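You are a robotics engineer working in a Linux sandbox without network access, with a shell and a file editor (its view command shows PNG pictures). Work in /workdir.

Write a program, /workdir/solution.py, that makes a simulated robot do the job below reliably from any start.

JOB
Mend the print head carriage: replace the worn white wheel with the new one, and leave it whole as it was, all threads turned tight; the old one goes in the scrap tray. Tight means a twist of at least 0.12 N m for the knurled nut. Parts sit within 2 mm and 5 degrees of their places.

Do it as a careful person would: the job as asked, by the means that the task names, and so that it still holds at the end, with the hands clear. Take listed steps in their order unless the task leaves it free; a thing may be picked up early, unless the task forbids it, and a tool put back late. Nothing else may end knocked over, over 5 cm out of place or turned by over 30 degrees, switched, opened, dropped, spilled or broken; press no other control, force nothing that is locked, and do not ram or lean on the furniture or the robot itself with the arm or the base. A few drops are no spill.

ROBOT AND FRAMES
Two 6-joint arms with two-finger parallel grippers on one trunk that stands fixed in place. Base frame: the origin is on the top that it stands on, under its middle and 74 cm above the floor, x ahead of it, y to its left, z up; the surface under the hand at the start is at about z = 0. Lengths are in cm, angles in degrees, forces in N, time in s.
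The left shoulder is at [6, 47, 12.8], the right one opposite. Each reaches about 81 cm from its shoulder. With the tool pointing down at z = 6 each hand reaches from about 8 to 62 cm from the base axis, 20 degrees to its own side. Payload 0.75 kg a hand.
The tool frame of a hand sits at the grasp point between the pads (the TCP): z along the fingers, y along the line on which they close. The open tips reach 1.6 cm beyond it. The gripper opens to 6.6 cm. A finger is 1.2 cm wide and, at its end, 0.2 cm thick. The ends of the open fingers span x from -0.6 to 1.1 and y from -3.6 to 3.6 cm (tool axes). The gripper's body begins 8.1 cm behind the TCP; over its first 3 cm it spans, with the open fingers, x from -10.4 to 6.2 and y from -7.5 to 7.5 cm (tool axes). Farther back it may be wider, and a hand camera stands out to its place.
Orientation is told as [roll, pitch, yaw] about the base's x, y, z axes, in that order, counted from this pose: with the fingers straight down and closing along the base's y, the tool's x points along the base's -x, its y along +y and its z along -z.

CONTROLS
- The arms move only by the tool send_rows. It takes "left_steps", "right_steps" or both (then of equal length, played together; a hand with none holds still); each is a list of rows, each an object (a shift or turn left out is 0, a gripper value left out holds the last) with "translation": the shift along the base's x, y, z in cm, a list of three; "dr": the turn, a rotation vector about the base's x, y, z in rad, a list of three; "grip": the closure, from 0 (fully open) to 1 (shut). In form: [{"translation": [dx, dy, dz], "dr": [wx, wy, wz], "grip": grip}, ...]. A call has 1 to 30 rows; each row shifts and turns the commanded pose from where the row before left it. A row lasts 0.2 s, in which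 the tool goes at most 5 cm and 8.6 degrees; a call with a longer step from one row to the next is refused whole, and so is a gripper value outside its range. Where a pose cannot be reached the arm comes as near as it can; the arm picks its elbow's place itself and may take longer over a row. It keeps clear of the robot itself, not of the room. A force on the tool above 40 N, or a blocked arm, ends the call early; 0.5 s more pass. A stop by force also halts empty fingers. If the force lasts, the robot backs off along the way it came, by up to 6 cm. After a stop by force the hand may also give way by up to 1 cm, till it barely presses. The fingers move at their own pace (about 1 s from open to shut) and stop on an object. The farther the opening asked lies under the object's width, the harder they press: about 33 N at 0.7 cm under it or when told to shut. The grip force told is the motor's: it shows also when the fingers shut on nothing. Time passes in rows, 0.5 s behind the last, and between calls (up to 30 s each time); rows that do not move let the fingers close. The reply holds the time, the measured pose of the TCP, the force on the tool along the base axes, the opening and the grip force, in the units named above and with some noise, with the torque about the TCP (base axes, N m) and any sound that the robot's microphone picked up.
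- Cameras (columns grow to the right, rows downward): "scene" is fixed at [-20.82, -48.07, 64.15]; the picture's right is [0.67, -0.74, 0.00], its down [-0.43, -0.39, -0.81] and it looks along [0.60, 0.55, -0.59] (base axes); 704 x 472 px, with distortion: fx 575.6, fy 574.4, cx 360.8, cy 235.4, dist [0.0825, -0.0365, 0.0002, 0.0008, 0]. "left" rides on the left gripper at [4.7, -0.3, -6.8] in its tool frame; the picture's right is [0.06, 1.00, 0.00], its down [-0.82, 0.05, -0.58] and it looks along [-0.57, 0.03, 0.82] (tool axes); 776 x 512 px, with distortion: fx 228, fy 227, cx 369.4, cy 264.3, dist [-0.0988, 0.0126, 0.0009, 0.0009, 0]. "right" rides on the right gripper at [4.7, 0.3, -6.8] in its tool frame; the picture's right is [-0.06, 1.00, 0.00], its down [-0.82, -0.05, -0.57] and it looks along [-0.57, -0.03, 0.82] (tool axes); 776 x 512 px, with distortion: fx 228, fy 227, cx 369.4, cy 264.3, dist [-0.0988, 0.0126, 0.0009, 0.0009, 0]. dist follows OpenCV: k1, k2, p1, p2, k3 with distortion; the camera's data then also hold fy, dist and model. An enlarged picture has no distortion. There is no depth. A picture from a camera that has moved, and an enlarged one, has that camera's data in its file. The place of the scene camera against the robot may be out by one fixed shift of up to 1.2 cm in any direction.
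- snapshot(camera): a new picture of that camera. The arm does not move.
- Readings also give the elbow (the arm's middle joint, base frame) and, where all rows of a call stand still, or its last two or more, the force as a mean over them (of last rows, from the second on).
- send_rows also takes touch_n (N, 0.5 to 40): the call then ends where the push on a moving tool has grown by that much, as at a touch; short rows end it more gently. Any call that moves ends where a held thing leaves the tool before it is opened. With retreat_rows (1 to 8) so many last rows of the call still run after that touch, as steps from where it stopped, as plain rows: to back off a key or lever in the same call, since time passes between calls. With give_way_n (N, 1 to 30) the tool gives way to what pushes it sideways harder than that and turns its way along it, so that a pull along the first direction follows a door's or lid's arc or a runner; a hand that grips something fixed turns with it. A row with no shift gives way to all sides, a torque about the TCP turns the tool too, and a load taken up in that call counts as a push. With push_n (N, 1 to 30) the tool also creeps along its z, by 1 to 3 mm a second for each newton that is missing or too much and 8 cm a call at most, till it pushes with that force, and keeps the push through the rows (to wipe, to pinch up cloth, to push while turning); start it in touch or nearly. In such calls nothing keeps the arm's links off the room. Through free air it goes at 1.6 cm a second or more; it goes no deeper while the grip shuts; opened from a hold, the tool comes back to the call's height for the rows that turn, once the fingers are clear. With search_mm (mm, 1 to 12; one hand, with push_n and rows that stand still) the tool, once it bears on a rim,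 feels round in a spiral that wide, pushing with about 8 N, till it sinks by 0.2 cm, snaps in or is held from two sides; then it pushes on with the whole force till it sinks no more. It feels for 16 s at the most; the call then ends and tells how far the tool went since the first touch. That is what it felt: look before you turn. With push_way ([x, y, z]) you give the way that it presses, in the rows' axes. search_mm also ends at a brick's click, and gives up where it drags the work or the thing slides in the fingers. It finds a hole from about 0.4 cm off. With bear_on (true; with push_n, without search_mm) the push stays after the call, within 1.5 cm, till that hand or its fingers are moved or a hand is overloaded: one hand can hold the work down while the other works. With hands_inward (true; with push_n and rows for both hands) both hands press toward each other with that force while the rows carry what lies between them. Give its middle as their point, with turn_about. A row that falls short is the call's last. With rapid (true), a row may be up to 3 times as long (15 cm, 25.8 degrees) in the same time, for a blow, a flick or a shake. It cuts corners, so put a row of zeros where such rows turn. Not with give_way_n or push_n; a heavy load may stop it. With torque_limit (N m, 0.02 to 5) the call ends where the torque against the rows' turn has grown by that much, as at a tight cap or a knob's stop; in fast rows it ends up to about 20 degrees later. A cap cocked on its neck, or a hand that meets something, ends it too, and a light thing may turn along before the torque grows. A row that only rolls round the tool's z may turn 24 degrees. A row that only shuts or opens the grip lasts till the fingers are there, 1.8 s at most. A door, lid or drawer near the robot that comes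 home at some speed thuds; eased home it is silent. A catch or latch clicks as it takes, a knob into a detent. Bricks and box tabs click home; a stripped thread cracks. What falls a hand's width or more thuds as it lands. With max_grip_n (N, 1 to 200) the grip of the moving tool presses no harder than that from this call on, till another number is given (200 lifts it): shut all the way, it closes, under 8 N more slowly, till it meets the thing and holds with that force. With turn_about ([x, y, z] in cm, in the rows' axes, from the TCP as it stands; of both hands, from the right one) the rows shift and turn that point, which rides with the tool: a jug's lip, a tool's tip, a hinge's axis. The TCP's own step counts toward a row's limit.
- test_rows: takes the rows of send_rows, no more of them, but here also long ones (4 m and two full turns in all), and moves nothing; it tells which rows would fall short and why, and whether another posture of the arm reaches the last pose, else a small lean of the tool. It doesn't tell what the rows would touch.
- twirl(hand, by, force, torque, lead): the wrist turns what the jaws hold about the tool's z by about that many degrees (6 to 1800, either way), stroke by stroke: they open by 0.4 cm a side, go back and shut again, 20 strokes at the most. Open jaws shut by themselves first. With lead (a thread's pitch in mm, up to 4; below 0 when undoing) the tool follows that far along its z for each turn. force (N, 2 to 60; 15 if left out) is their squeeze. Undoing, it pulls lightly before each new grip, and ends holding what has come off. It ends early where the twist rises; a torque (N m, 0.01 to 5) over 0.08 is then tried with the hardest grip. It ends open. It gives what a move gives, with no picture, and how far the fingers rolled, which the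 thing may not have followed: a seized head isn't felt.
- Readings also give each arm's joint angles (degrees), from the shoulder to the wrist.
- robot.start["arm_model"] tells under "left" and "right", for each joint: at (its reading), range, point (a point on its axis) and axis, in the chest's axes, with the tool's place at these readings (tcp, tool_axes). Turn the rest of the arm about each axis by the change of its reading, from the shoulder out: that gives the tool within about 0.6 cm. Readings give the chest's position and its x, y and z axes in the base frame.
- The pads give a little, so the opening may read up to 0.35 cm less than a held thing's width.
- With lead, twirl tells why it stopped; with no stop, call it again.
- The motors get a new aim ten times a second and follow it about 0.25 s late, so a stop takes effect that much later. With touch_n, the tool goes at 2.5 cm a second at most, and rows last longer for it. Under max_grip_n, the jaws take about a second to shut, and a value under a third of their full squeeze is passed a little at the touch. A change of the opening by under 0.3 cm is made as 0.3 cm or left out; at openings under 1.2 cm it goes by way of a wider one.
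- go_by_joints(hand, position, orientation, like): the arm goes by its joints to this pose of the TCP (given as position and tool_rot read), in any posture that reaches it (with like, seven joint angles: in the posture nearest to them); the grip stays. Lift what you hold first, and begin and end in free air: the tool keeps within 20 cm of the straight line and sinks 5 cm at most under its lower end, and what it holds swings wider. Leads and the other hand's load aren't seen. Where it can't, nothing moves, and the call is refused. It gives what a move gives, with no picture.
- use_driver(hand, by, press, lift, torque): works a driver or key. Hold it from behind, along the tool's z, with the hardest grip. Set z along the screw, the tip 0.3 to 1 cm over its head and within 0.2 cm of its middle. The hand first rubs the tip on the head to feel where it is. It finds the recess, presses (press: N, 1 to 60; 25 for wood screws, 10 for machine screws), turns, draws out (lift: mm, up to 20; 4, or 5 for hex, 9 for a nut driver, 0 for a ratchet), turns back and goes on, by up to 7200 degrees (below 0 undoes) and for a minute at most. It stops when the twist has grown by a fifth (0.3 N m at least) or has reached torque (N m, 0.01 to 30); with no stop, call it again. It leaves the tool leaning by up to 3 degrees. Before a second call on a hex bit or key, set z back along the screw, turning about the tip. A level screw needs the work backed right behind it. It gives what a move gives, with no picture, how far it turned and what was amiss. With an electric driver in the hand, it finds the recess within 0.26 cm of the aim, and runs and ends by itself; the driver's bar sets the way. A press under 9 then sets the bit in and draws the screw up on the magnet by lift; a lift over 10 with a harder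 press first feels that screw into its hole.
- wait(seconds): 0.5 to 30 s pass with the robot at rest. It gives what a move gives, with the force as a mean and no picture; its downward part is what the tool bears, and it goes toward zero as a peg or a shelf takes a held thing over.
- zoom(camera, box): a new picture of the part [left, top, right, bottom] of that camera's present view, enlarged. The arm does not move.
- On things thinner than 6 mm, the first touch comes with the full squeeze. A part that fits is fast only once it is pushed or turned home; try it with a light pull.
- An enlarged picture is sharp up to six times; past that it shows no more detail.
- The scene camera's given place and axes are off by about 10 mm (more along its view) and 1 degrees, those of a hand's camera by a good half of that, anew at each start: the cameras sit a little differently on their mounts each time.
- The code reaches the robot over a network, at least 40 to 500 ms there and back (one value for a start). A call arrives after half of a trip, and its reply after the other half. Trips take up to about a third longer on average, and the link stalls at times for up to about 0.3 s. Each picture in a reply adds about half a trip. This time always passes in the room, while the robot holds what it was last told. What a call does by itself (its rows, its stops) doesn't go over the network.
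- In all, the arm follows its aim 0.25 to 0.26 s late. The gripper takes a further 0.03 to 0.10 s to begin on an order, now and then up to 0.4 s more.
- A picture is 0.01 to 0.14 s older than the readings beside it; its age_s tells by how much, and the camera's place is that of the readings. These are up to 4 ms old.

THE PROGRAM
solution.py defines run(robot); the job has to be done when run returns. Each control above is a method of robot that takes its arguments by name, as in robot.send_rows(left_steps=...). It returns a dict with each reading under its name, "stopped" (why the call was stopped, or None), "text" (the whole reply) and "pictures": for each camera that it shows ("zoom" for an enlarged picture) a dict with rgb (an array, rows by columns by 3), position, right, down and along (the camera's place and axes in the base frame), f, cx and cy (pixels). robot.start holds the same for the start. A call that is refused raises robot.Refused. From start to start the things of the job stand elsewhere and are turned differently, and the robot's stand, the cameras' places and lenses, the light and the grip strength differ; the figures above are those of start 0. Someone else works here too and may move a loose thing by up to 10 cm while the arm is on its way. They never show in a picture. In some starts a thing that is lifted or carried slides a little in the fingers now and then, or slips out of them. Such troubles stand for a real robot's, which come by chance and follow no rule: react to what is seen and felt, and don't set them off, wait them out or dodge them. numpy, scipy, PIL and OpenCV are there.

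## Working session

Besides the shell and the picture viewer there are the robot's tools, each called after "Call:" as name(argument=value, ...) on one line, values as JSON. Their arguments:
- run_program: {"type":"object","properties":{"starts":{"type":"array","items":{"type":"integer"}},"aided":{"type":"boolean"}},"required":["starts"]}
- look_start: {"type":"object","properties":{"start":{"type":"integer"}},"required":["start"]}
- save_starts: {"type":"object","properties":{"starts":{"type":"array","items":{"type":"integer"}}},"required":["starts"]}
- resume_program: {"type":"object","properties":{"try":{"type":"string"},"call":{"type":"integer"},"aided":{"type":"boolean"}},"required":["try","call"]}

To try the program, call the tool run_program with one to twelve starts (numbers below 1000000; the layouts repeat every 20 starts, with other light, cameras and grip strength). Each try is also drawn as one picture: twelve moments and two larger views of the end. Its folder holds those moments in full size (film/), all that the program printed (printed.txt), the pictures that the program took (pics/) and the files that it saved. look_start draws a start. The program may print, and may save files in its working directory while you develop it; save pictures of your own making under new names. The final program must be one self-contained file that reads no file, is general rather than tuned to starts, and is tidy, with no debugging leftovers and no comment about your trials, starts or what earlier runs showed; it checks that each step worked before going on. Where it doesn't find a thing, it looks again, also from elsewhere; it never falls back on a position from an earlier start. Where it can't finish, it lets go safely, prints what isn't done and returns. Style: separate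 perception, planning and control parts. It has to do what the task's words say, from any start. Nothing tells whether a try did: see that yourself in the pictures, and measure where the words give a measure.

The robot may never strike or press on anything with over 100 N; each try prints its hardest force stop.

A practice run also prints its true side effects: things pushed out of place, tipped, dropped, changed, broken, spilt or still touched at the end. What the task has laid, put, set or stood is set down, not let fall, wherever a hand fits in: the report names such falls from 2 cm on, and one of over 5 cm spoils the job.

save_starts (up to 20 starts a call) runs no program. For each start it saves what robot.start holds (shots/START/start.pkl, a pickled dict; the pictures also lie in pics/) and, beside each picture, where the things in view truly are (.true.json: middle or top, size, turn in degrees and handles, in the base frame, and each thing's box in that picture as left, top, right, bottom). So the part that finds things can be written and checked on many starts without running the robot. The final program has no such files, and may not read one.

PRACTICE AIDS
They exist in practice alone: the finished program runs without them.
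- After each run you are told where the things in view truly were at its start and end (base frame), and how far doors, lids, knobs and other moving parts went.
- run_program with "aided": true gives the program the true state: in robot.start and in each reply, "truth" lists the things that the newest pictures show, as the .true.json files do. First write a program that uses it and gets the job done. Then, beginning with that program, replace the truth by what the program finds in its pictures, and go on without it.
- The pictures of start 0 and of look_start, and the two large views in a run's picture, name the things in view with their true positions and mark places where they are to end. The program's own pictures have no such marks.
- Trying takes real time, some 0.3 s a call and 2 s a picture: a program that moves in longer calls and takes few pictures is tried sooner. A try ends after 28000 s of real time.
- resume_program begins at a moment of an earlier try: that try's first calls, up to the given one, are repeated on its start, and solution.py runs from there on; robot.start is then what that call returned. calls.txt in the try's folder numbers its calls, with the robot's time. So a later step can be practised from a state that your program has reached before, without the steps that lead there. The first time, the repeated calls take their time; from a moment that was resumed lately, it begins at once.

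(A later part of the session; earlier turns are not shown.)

```bash
cd /workdir; cat runs/003_start5/printed.txt | head -90 | sed 's/right //' | cut -c1-170; ls runs/003_start5/pics | grep png
```

```text
left [30 35 25] [0, 0, 0] -> [29.99, 34.65, 25.5] [-0.4, 0.0, 0.3] [5.0, -3.5, 3.3] [27.0, -16.9, 0.0, 102.6, 0.4, 94.0, 27.2] None 2.6
[ 30 -25  25] [0, 0, 0] -> [30.14, -24.68, 25.13] [-0.1, 0.1, -0.1] [5.3, 6.1, 3.1] [42.7, -5.6, 0.0, 92.1, 0.1, 93.7, 42.8] None 4.1
[24 -1 18] [0, 0, 0] -> [23.86, -1.28, 17.72] [-0.5, -0.1, 0.1] [-4.8, -11.8, -4.6] [68.8, 27.7, 0.0, 60.1, -0.3, 92.6, 68.6] None 7.8
[24 -1 13] [0, 0, 0] -> [23.93, -1.01, 13.39] [0.2, -0.4, 0.1] [0.6, 0.9, 3.4] [68.8, 28.1, 0.0, 67.8, -0.3, 83.8, 68.7] None 9.2
[24 -1 13] [0, 0, 60] -> [23.69, -1.08, 13.0] [0.5, 0.1, 59.7] [-1.4, -0.9, 1.5] [68.7, 28.2, 0.0, 68.5, 0.6, 83.4, 8.9] None 11.8
[24 -1 13] [0, 0, -90] -> [24.0, -1.36, 12.86] [0.4, -2.0, -89.5] [-4.2, -12.6, -2.5] [68.9, 29.2, 0.0, 67.1, -1.1, 85.5, 158.5] None 16.6
[24 -1 13] [0, 0, -170] -> [23.92, -1.39, 12.87] [0.7, -2.1, -105.9] [-3.5, -9.2, -1.3] [68.9, 29.3, 0.0, 66.9, -0.9, 85.8, 174.9] None 18.2
[24 -1 13] [0, 0, 0] -> [23.68, -1.24, 12.07] [0.4, 1.7, 63.4] [-0.9, 1.4, -2.9] [68.6, 29.4, 0.0, 68.3, 0.6, 84.0, 5.1] None 23.7
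[21 -9 15] [0, 0, 0] -> [20.84, -8.89, 14.57] [0.5, 0.9, 63.4] [3.1, 10.4, 0.9] [68.4, 11.7, 0.0, 90.6, 0.6, 78.6, 4.9] None 25.5
[23 -9 14] [0, 0, 90] -> [22.72, -9.37, 14.0] [2.3, -0.7, 153.5] [-4.8, -7.1, -1.9] [65.7, 13.3, 0.0, 89.5, 0.8, 79.5, -88.0] None 28.6
[23 -9  8] [0, -25, 90] -> [22.76, -9.11, 7.77] [-19.9, -11.3, 156.2] [3.1, 7.9, -1.5] [60.1, 6.5, 0.0, 115.2, 19.6, 40.9, -107.0] None 30.4
[23 -9 15] [0, 0, 90] -> [23.08, -9.47, 15.09] [1.9, -1.1, 153.5] [-2.9, -8.6, -0.9] [65.0, 12.7, 0.0, 88.2, 1.1, 80.9, -88.8] None 32.7
[21 -9 15] [0, 0, 0] -> [21.21, -9.11, 14.63] [0.9, 1.1, 63.8] [4.0, 10.0, 0.7] [67.7, 11.7, 0.0, 90.6, 1.0, 78.8, 3.6] None 35.7
[21  0 13] [0, 0, 0] -> [21.0, -0.42, 13.02] [0.9, 0.8, 63.8] [-3.7, -11.5, -2.3] [71.7, 28.0, 0.0, 68.6, 1.0, 84.0, 7.8] None 37.1
[21.15  0.   13.  ] [0, 0, 0] -> [21.02, -0.37, 13.01] [0.9, 0.8, 63.8] [-3.9, -11.0, -1.4] [71.7, 28.2, 0.0, 68.4, 1.0, 84.1, 7.8] None 38.0
[21.3  0.  13. ] [0, 0, 0] -> [21.03, -0.32, 12.98] [0.9, 0.8, 63.8] [-4.3, -12.1, -3.1] [71.7, 28.3, 0.0, 68.3, 1.0, 84.1, 7.8] None 38.8
[21.45  0.   13.  ] [0, 0, 0] -> [21.08, -0.31, 12.93] [0.9, 0.8, 63.8] [-4.6, -11.9, -1.7] [71.7, 28.4, 0.0, 68.2, 1.0, 84.1, 7.7] None 39.7
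[21.6  0.  13. ] [0, 0, 0] -> [21.2, -0.32, 12.97] [0.9, 0.8, 63.8] [-3.5, -9.6, -1.5] [71.6, 28.5, 0.0, 68.1, 1.0, 84.2, 7.6] None 40.5
[21.75  0.   13.  ] [0, 0, 0] -> [21.34, -0.3, 12.9] [0.9, 0.8, 63.8] [-5.2, -13.1, -2.8] [71.4, 28.6, 0.0, 68.0, 1.0, 84.2, 7.5] None 41.3
[21.9  0.  13. ] [0, 0, 0] -> [21.54, -0.34, 12.86] [0.9, 0.8, 63.8] [-4.1, -10.9, -2.5] [71.2, 28.7, 0.0, 67.9, 1.0, 84.2, 7.2] None 42.2
[21.75  0.   13.  ] [0, 0, 0] -> [21.58, -0.31, 12.95] [0.9, 0.8, 63.8] [-5.0, -12.1, -2.9] [71.1, 28.7, 0.0, 67.7, 1.0, 84.3, 7.2] None 43.0
[21.6  0.  13. ] [0, 0, 0] -> [21.59, -0.3, 12.95] [0.9, 0.7, 63.8] [-1.6, -4.8, -1.4] [71.1, 28.7, 0.0, 67.7, 1.0, 84.3, 7.2] None 43.9
[21.45  0.   13.  ] [0, 0, 0] -> [21.6, -0.26, 12.95] [0.9, 0.6, 63.8] [0.8, 0.6, 0.9] [71.1, 28.7, 0.0, 67.7, 1.0, 84.2, 7.2] None 44.7
[21.3  0.  13. ] [0, 0, 0] -> [21.6, -0.26, 12.94] [0.9, 0.6, 63.8] [-0.3, 0.2, 1.6] [71.2, 28.7, 0.0, 67.7, 1.0, 84.1, 7.2] None 45.5
[21.15  0.   13.  ] [0, 0, 0] -> [21.41, -0.19, 12.91] [0.9, 0.6, 63.8] [0.6, 0.0, 2.2] [71.4, 28.7, 0.0, 67.7, 1.0, 84.1, 7.5] None 46.4
[21.  0. 13.] [0, 0, 0] -> [21.28, -0.16, 12.83] [0.9, 0.6, 63.7] [3.5, 6.6, 2.7] [71.6, 28.7, 0.0, 67.9, 1.0, 83.9, 7.7] None 47.2
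[20.85  0.   13.  ] [0, 0, 0] -> [21.12, -0.12, 12.82] [0.9, 0.6, 63.7] [3.2, 6.5, 2.9] [71.7, 28.7, 0.0, 67.9, 1.0, 83.9, 7.8] None 48.0
[20.7  0.  13. ] [0, 0, 0] -> [21.03, -0.19, 12.54] [0.7, 0.8, 63.7] [4.9, 10.2, 2.3] [71.9, 28.7, 0.0, 68.5, 0.8, 83.5, 8.0] None 48.8
[20.55  0.   13.  ] [0, 0, 0] -> [20.83, -0.15, 12.46] [0.7, 0.8, 63.7] [4.0, 10.4, 1.1] [72.1, 28.7, 0.0, 68.6, 0.8, 83.4, 8.3] None 49.7
[20.4  0.  13. ] [0, 0, 0] -> [20.65, -0.18, 12.4] [0.7, 0.9, 63.7] [3.1, 8.2, 1.9] [72.3, 28.7, 0.0, 68.8, 0.8, 83.4, 8.5] None 50.5
[20.25  0.   13.  ] [0, 0, 0] -> [20.49, -0.15, 12.29] [0.7, 1.0, 63.7] [4.5, 9.2, 0.9] [72.5, 28.7, 0.0, 69.0, 0.8, 83.3, 8.6] None 51.3
[20.1  0.  13. ] [0, 0, 0] -> [20.38, -0.19, 12.21] [0.7, 1.1, 63.7] [5.2, 12.9, 1.3] [72.6, 28.6, 0.0, 69.2, 0.8, 83.2, 8.7] None 52.1
[20.25  0.   13.  ] [0, 0, 0] -> [20.34, -0.19, 12.2] [0.7, 1.1, 63.7] [1.5, 4.4, -1.0] [72.6, 28.6, 0.0, 69.2, 0.8, 83.2, 8.8] None 53.2
[20.4  0.  13. ] [0, 0, 0] -> [20.33, -0.2, 12.22] [0.6, 1.1, 63.7] [0.7, 1.3, -2.3] [72.6, 28.6, 0.0, 69.2, 0.8, 83.2, 8.8] None 54.0
[20.55  0.   13.  ] [0, 0, 0] -> [20.32, -0.23, 12.24] [0.6, 1.2, 63.7] [-1.8, -3.5, -3.6] [72.6, 28.6, 0.0, 69.2, 0.8, 83.3, 8.8] None 54.9
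[20.7  0.  13. ] [0, 0, 0] -> [20.33, -0.23, 12.26] [0.6, 1.2, 63.8] [-2.5, -3.7, -3.3] [72.6, 28.6, 0.0, 69.2, 0.8, 83.4, 8.7] None 55.7
[20.85  0.   13.  ] [0, 0, 0] -> [20.48, -0.25, 12.32] [0.6, 1.2, 63.8] [-2.9, -5.2, -2.9] [72.5, 28.6, 0.0, 69.1, 0.8, 83.5, 8.6] None 56.7
[21.  0. 13.] [0, 0, 0] -> [20.61, -0.26, 12.35] [0.6, 1.2, 63.8] [-3.1, -6.2, -3.3] [72.3, 28.6, 0.0, 69.0, 0.8, 83.5, 8.4] None 57.6
[21.    0.15 13.  ] [0, 0, 0] -> [20.68, -0.22, 12.47] [0.7, 1.0, 63.7] [-2.9, -8.6, -3.4] [72.2, 28.6, 0.0, 68.8, 0.8, 83.5, 8.4] None 58.4
[21.   0.3 13. ] [0, 0, 0] -> [20.72, -0.07, 12.7] [0.7, 0.6, 63.7] [-4.6, -12.3, -2.4] [72.2, 28.6, 0.0, 68.3, 0.8, 83.6, 8.4] None 59.2
[21.    0.45 13.  ] [0, 0, 0] -> [20.78, 0.06, 12.86] [0.7, 0.5, 63.7] [-4.6, -12.6, -3.0] [72.2, 28.8, 0.0, 67.7, 0.8, 84.0, 8.4] None 60.0
[21.   0.6 13. ] [0, 0, 0] -> [20.84, 0.24, 12.84] [0.7, 0.6, 63.7] [-4.3, -12.6, -3.1] [72.2, 29.3, 0.0, 67.0, 0.8, 84.2, 8.4] None 60.9
[21.    0.75 13.  ] [0, 0, 0] -> [20.87, 0.33, 12.89] [0.7, 0.6, 63.7] [-4.0, -11.8, -2.0] [72.2, 29.5, 0.0, 66.6, 0.8, 84.5, 8.4] None 61.7
[21.   0.9 13. ] [0, 0, 0] -> [20.91, 0.45, 12.77] [0.7, 0.6, 63.7] [-4.1, -13.2, -3.5] [72.2, 29.8, 0.0, 66.2, 0.8, 84.6, 8.4] None 62.6
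[21.    0.75 13.  ] [0, 0, 0] -> [20.91, 0.46, 12.79] [0.7, 0.6, 63.8] [-0.5, -1.7, 0.9] [72.2, 29.8, 0.0, 66.1, 0.8, 84.6, 8.4] None 63.4
[21.   0.6 13. ] [0, 0, 0] -> [20.92, 0.51, 12.8] [0.7, 0.5, 63.7] [1.2, 5.4, 2.7] [72.2, 29.8, 0.0, 66.1, 0.8, 84.5, 8.4] None 64.2
[21.    0.45 13.  ] [0, 0, 0] -> [20.88, 0.36, 12.46] [0.7, 0.8, 63.7] [3.0, 10.0, 1.1] [72.2, 29.8, 0.0, 66.7, 0.8, 84.2, 8.4] None 65.0
[21.   0.3 13. ] [0, 0, 0] -> [20.83, 0.21, 12.12] [0.6, 1.1, 63.7] [4.2, 13.1, 0.7] [72.2, 29.8, 0.0, 67.5, 0.8, 83.8, 8.4] None 65.9
[21.    0.15 13.  ] [0, 0, 0] -> [20.79, 0.09, 12.03] [0.6, 1.3, 63.7] [3.8, 14.9, 1.0] [72.2, 29.7, 0.0, 67.8, 0.8, 83.7, 8.4] None 66.7
[21. -0. 13.] [0, 0, 0] -> [20.78, -0.06, 12.08] [0.6, 1.3, 63.7] [4.3, 14.3, 1.2] [72.2, 29.4, 0.0, 68.2, 0.8, 83.6, 8.3] None 67.6
[21.   -0.15 13.  ] [0, 0, 0] -> [20.77, -0.11, 12.07] [0.6, 1.3, 63.7] [3.3, 13.8, 1.5] [72.2, 29.3, 0.0, 68.5, 0.8, 83.4, 8.3] None 68.4
[21.  -0.3 13. ] [0, 0, 0] -> [20.74, -0.26, 12.08] [0.6, 1.2, 63.8] [3.7, 15.0, -0.1] [72.2, 28.8, 0.0, 69.1, 0.8, 83.2, 8.3] None 69.2
[21.   -0.45 13.  ] [0, 0, 0] -> [20.71, -0.46, 12.05] [0.6, 1.3, 63.7] [3.2, 14.1, 0.6] [72.1, 28.5, 0.0, 69.7, 0.8, 83.0, 8.3] None 70.1
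[21.  -0.6 13. ] [0, 0, 0] -> [20.75, -0.56, 12.1] [0.6, 1.3, 63.7] [3.5, 13.5, 1.1] [72.1, 28.3, 0.0, 70.0, 0.8, 83.0, 8.2] None 70.9
[21.   -0.75 13.  ] [0, 0, 0] -> [20.83, -0.77, 12.07] [0.6, 1.3, 63.7] [3.9, 14.6, 0.8] [71.9, 28.0, 0.0, 70.5, 0.8, 82.7, 8.0] None 71.7
[21.  -0.9 13. ] [0, 0, 0] -> [20.8, -0.88, 12.09] [0.6, 1.3, 63.7] [4.1, 14.1, 0.7] [71.9, 27.7, 0.0, 71.0, 0.8, 82.5, 8.0] None 72.8
[21.   -0.75 13.  ] [0, 0, 0] -> [20.8, -0.89, 12.09] [0.6, 1.3, 63.7] [1.7, 6.8, -0.9] [71.9, 27.7, 0.0, 71.1, 0.8, 82.5, 8.0] None 73.6
[21.  -0.6 13. ] [0, 0, 0] -> [20.79, -0.95, 12.11] [0.6, 1.4, 63.7] [-1.8, -4.0, -4.8] [71.9, 27.6, 0.0, 71.1, 0.8, 82.7, 8.0] None 74.4
[21.   -0.45 13.  ] [0, 0, 0] -> [20.84, -0.88, 12.24] [0.6, 1.3, 63.7] [-2.6, -5.0, -3.6] [71.9, 27.6, 0.0, 70.8, 0.8, 82.8, 8.0] None 75.3
[21.  -0.3 13. ] [0, 0, 0] -> [20.85, -0.77, 12.45] [0.6, 1.1, 63.7] [-3.5, -6.6, -4.1] [71.9, 27.6, 0.0, 70.4, 0.8, 83.0, 8.0] None 76.1
[21.   -0.15 13.  ] [0, 0, 0] -> [20.9, -0.64, 12.76] [0.7, 0.7, 63.7] [-3.1, -8.5, -2.2] [71.9, 27.6, 0.0, 69.8, 0.8, 83.2, 8.0] None 76.9
[21. -0. 13.] [0, 0, 0] -> [20.95, -0.48, 12.91] [0.7, 0.5, 63.7] [-4.6, -11.9, -2.5] [71.9, 27.7, 0.0, 69.3, 0.8, 83.4, 8.0] None 77.8
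[21.   -0.   13.15] [0, 0, 0] -> [20.95, -0.47, 13.01] [0.7, 0.5, 63.7] [-3.4, -12.3, -3.0] [71.9, 27.8, 0.0, 69.1, 0.8, 83.5, 8.0] None 78.6
[21.  -0.  13.3] [0, 0, 0] -> [20.95, -0.42, 13.13] [0.7, 0.5, 63.7] [-3.9, -13.2, -2.3] [71.9, 27.8, 0.0, 68.8, 0.8, 83.9, 8.0] None 79.4
[21.   -0.   13.45] [0, 0, 0] -> [20.97, -0.45, 13.26] [0.7, 0.6, 63.7] [-3.4, -12.5, -2.9] [71.9, 27.8, 0.0, 68.5, 0.8, 84.2, 8.0] None 80.2
[21.  -0.  13.6] [0, 0, 0] -> [20.95, -0.44, 13.36] [0.7, 0.6, 63.7] [-4.6, -11.3, -2.3] [71.9, 27.9, 0.0, 68.3, 0.8, 84.4, 8.0] None 81.1
[21.   -0.   13.75] [0, 0, 0] -> [20.96, -0.41, 13.48] [0.7, 0.7, 63.7] [-4.1, -12.1, -2.9] [71.9, 27.9, 0.0, 68.0, 0.8, 84.7, 8.0] None 81.9
[21.  -0.  13.9] [0, 0, 0] -> [20.98, -0.36, 13.67] [0.7, 0.6, 63.7] [-4.6, -12.1, -2.7] [71.9, 27.9, 0.0, 67.7, 0.8, 85.0, 8.0] None 82.7
[21.   -0.   13.75] [0, 0, 0] -> [21.0, -0.29, 13.74] [0.7, 0.4, 63.7] [-1.8, -5.9, -0.4] [71.9, 27.9, 0.0, 67.5, 0.8, 84.9, 8.0] None 83.6
[21.  -0.  13.6] [0, 0, 0] -> [21.01, -0.24, 13.7] [0.7, 0.3, 63.7] [-1.4, -5.4, 0.7] [71.9, 27.9, 0.0, 67.5, 0.8, 84.8, 8.0] None 84.5
[21.   -0.   13.45] [0, 0, 0] -> [21.04, -0.17, 13.69] [0.8, 0.1, 63.7] [-0.4, -1.5, 1.2] [71.9, 28.0, 0.0, 67.5, 0.8, 84.6, 8.0] None 85.3
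[21.  -0.  13.3] [0, 0, 0] -> [21.06, -0.14, 13.6] [0.8, 0.0, 63.7] [1.1, 0.1, 3.5] [71.9, 28.0, 0.0, 67.6, 0.8, 84.3, 8.0] None 86.2
[21.   -0.   13.15] [0, 0, 0] -> [21.06, -0.07, 13.54] [0.8, -0.2, 63.7] [0.4, 1.6, 3.7] [71.9, 28.0, 0.0, 67.8, 0.8, 84.0, 8.0] None 87.0
[21. -0. 13.] [0, 0, 0] -> [21.05, -0.13, 13.28] [0.8, -0.1, 63.7] [1.2, 2.2, 3.4] [71.9, 28.0, 0.0, 68.2, 0.8, 83.6, 8.0] None 87.8
[21.   -0.   12.85] [0, 0, 0] -> [21.06, -0.09, 13.23] [0.8, -0.2, 63.7] [0.8, 0.7, 4.0] [71.9, 28.0, 0.0, 68.3, 0.8, 83.4, 8.0] None 88.7
[21.  -0.  12.7] [0, 0, 0] -> [21.05, -0.1, 13.12] [0.8, -0.2, 63.7] [0.6, 2.3, 3.9] [71.9, 28.0, 0.0, 68.5, 0.8, 83.2, 8.0] None 89.5
[21.   -0.   12.55] [0, 0, 0] -> [21.04, -0.14, 12.89] [0.8, -0.1, 63.7] [1.4, 2.2, 3.6] [71.9, 28.1, 0.0, 68.8, 0.8, 82.9, 8.0] None 90.3
[21.  -0.  12.4] [0, 0, 0] -> [21.06, -0.1, 12.84] [0.8, -0.2, 63.7] [0.3, 2.2, 3.8] [71.9, 28.1, 0.0, 68.9, 0.8, 82.7, 8.0] None 91.2
[21.   -0.   12.25] [0, 0, 0] -> [21.08, -0.06, 12.7] [0.8, -0.2, 63.7] [0.9, 1.0, 4.0] [71.9, 28.2, 0.0, 69.0, 0.8, 82.5, 8.0] None 92.0
[21.  -0.  12.1] [0, 0, 0] -> [21.08, -0.02, 12.56] [0.8, -0.2, 63.7] [0.0, 0.8, 3.1] [71.9, 28.3, 0.0, 69.1, 0.8, 82.3, 8.0] None 92.8
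[21.   -0.   12.25] [0, 0, 0] -> [21.05, -0.11, 12.4] [0.8, 0.0, 63.7] [0.5, 2.6, 2.9] [71.9, 28.3, 0.0, 69.3, 0.8, 82.3, 8.0] None 93.7
[21.  -0.  12.4] [0, 0, 0] -> [21.04, -0.15, 12.39] [0.8, 0.1, 63.7] [0.2, 0.5, 0.4] [71.9, 28.3, 0.0, 69.3, 0.8, 82.4, 8.0] None 94.5
[21.   -0.   12.55] [0, 0, 0] -> [21.0, -0.23, 12.41] [0.7, 0.3, 63.7] [-1.3, -3.9, -0.6] [71.9, 28.4, 0.0, 69.3, 0.8, 82.6, 8.0] None 95.3
[21.  -0.  12.7] [0, 0, 0] -> [21.0, -0.29, 12.39] [0.7, 0.6, 63.7] [-2.3, -4.9, -0.8] [71.9, 28.4, 0.0, 69.3, 0.8, 82.9, 8.0] None 96.2
[21.   -0.   12.85] [0, 0, 0] -> [20.96, -0.43, 12.39] [0.6, 0.9, 63.7] [-2.7, -7.8, -2.9] [71.9, 28.4, 0.0, 69.3, 0.8, 83.2, 8.0] None 97.0
[21. -0. 13.] [0, 0, 0] -> [20.95, -0.47, 12.42] [0.6, 1.0, 63.7] [-2.6, -8.0, -4.1] [71.9, 28.4, 0.0, 69.3, 0.8, 83.4, 8.0] None 97.9
time: 97.9
left_position: [29.78, 34.9, 25.51]
left_tool_rot: [-0.5, 0.0, 0.3]
left_ft_force: [-0.1, -0.9, 1.0]
000_left.png
000_right.png
000_scene.png
003_scene.png
004_zoom.png
005_scene.png
006_zoom.png
008_right.png
009_zoom.png
011_right.png
012_zoom.png
015_right.png
016_zoom.png
018_right.png
019_zoom.png
022_right.png
023_zoom.png
026_right.png
027_zoom.png
030_right.png
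032_zoom.png
034_right.png
035_zoom.png
036_right.png
037_zoom.png
```

```bash
cd /workdir; cat > dev/mont.py <<'E'
import sys,cv2,numpy as np
out=sys.argv[1]; cols=int(sys.argv[2]); sc=float(sys.argv[3]); fs=sys.argv[4:]
ims=[]
for f in fs:
    im=cv2.imread(f); im=cv2.resize(im,(int(776*sc),int(512*sc)),interpolation=cv2.INTER_AREA)
    cv2.putText(im,'/'.join(f.split('/')[-3:]).replace('pics/','')[-34:-4],(3,14),0,0.45,(0,255,255),1); ims.append(im)
while len(ims)%cols: ims.append(np.zeros_like(ims[0]))
cv2.imwrite(out,np.vstack([np.hstack(ims[i:i+cols]) for i in range(0,len(ims),cols)]))
E
P=runs/003_start5/pics; python3 dev/mont.py view/m.png 2 1 $P/006_zoom.png $P/009_zoom.png $P/012_zoom.png $P/016_zoom.png $P/019_zoom.png $P/035_zoom.png
```

```text
(no output)
```

View /workdir/view/m.png

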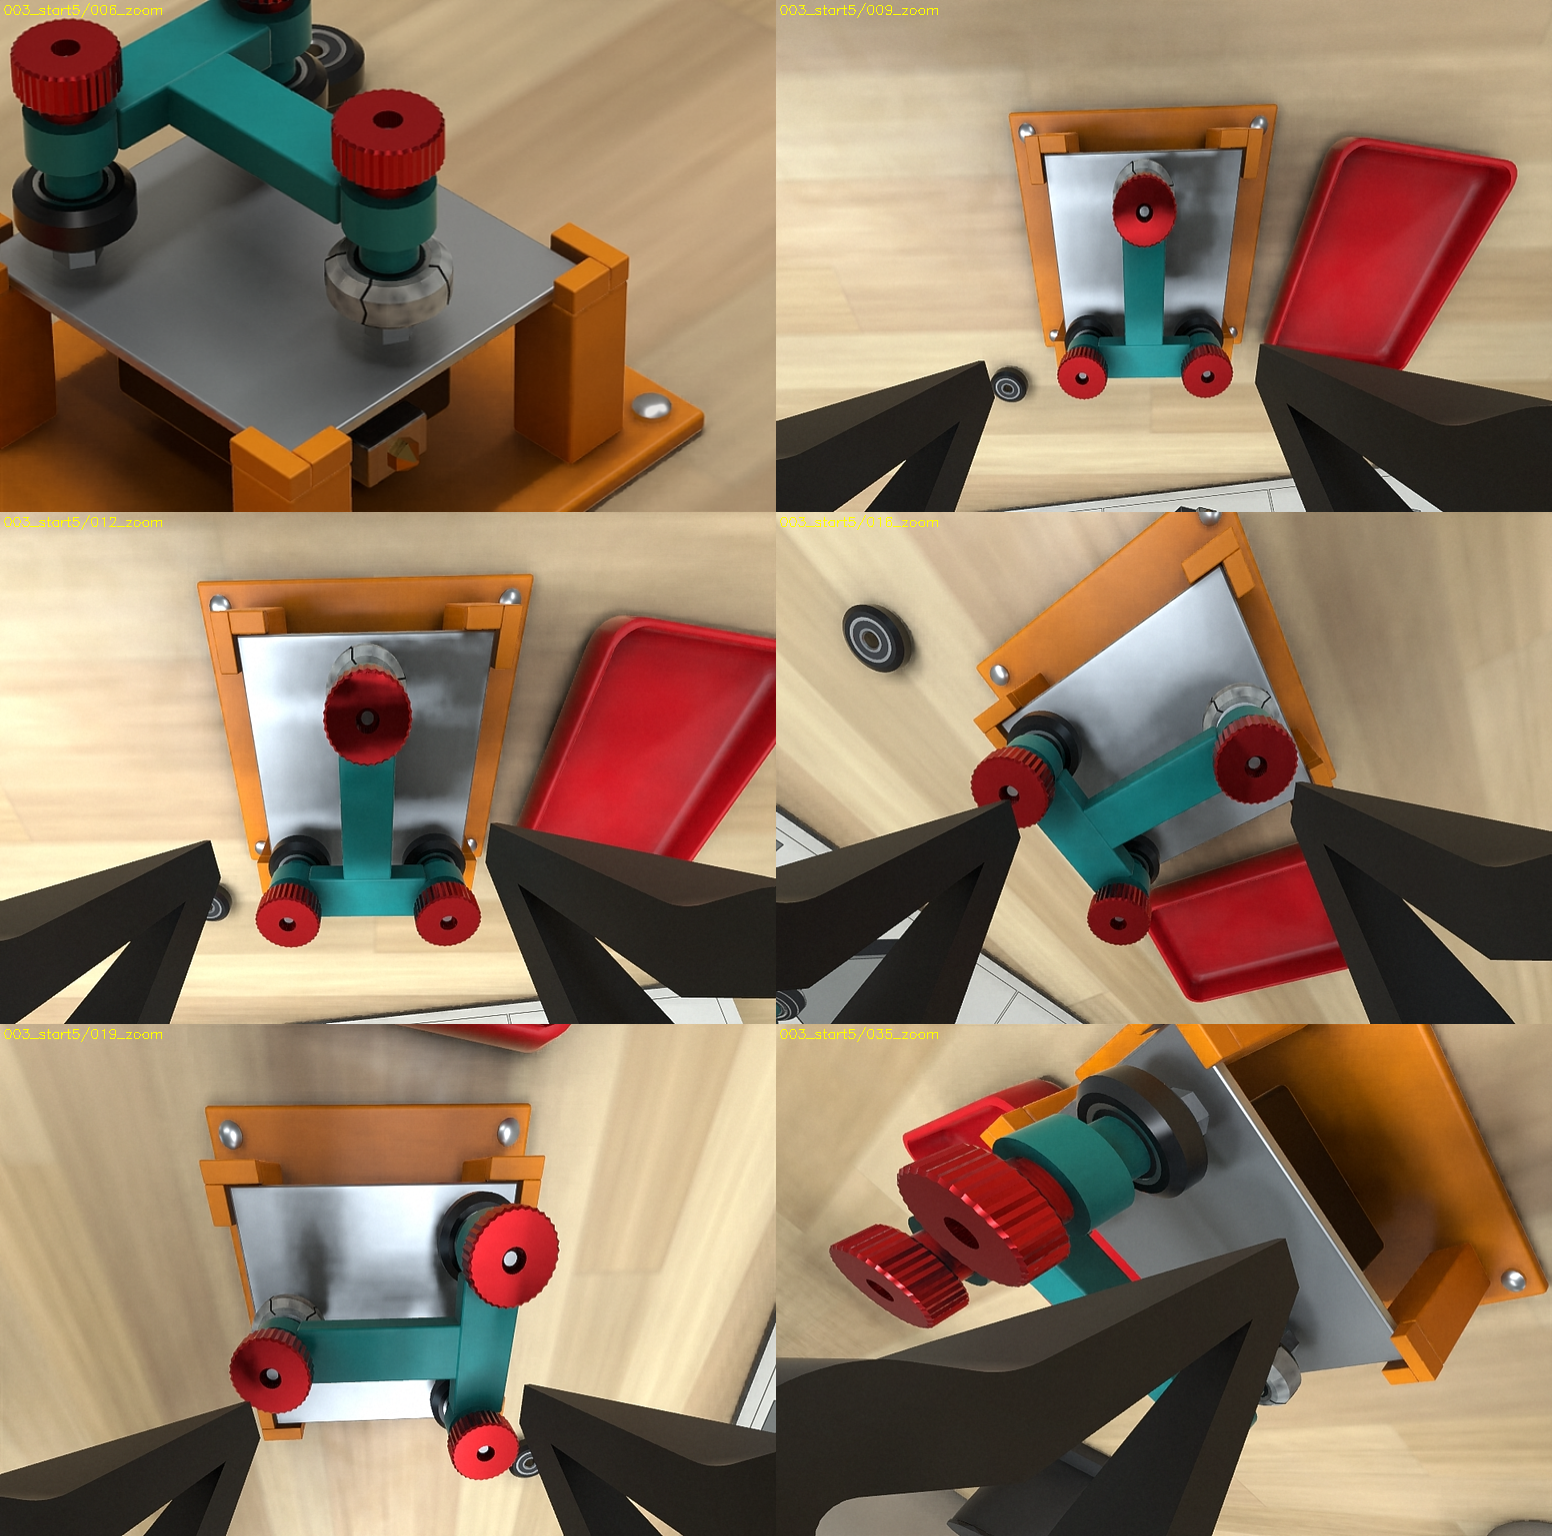

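```bash
cd /workdir; cat > dev/ba0.py <<'E'
import json,numpy as np
from scipy.optimize import least_squares
from scipy.spatial.transform import Rotation as Rot
P='runs/003_start5/pics/'
obs={'009':((776,0),[('n',0,1145,211),('n',1,1082,378),('n',2,1207,376),('s',(-1,-1),1026,132),('s',(-1,1),1258,124),('s',(1,-1),1055,335),('s',(1,1),1232,332),('b',(-1,-1),1010,106),('b',(-1,1),1276,104)]),
'012':((0,512),[('n',0,367,718),('n',1,288,922),('n',2,447,921),('s',(-1,-1),220,605),('s',(-1,1),511,596),('s',(1,-1),261,847),('s',(1,1),472,844),('b',(-1,-1),199,582),('b',(-1,1),532,575),('p',(-1,-1),216,607),('p',(-1,1),527,603),('q',(-1,-1),237,635),('q',(-1,1),494,631)]),
'019':((0,1024),[('n',0,270,1375),('n',2,511,1257),('n',1,486,1451),('s',(-1,1),231,1134),('s',(1,1),508,1132),('b',(-1,1),207,1106),('b',(1,1),530,1104),('p',(-1,1),200,1161),('p',(1,1),545,1156),('q',(-1,1),231,1186),('q',(1,1),517,1183)]),
'016':((776,512),[('n',0,1255,763),('n',1,1010,792),('n',2,1118,919),('s',(1,-1),999,674),('s',(-1,-1),1210,515),('b',(1,-1),977,665),('p',(1,-1),975,719),('p',(-1,-1),1230,530)]),
'006':((0,0),[('n',0,388,119),('n',2,66,47),('s',(-1,-1),651,406),('b',(-1,-1),703,413),('p',(-1,-1),629,254),('p',(-1,1),289,479),('q',(-1,-1),580,256)])}
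N=np.array([[-3,0,9.8],[3,-2.6,9.8],[3,2.6,9.8]])
cams={k:json.load(open(P+k+'_zoom.json')) for k in obs}
def res(x):
    r=[]
    for i,(k,(o,l)) in enumerate(obs.items()):
        c=cams[k]; R=Rot.from_rotvec(x[12+6*i:15+6*i]).as_matrix()@np.array([c['right'],c['down'],c['along']]).T; t=np.array(c['position'])-[24,0,0]+x[15+6*i:18+6*i]
        for a,j,u,v in l:
            if a=='n': X=N[j]
            else: m='sbpq'.index(a); X=x[3*m:3*m+3]*[j[0],j[1],1]
            d=(X-t)@R; r+=[c['cx']+c['f']*d[0]/d[2]-u+o[0],c['cy']+c['f']*d[1]/d[2]-v+o[1]]
        r+=list(x[15+6*i:18+6*i]*0.3)
    return r
s=least_squares(res,np.r_[5,5,.6,6,6,.5,4.8,4.6,5.2,4.2,4,5,np.zeros(30)],loss='soft_l1')
np.set_printoptions(precision=2,suppress=True)
print(s.x[:12].reshape(4,3)); print(s.x[12:].reshape(-1,6)*[57.3,57.3,57.3,1,1,1]); print(np.std(s.fun))
E
python3 dev/ba0.py
```

```text
[[4.96 5.34 0.85]
 [5.65 6.08 0.61]
 [4.95 4.52 5.17]
 [4.27 3.89 5.09]]
[[-0.47 -3.71  2.11 -0.47  0.63  0.44]
 [-0.77 -3.56  2.56 -0.37  0.66  0.5 ]
 [-0.38 -2.56  2.52 -0.44  0.49  0.84]
 [-0.19 -3.07  2.99 -0.3   0.65  0.83]
 [ 1.02 -1.21  0.62  2.96 -4.7  -5.55]]
1.2063170974157753
```

```bash
cd /workdir; python3 - <<'E'
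import cv2,numpy as np
P='runs/003_start5/pics/'
a=cv2.imread(P+'012_zoom.png')[40:200,180:420]; b=cv2.imread(P+'012_zoom.png')[300:460,170:410]
c=cv2.imread(P+'019_zoom.png')[60:300,400:640][:160]; d=cv2.imread(P+'037_zoom.png')
im=np.vstack([np.hstack([cv2.resize(x,(776,512),interpolation=cv2.INTER_CUBIC) for x in r]) for r in((a,b),(c,d))])
cv2.imwrite('view/m.png',im)
E
```

```text
(no output)
```

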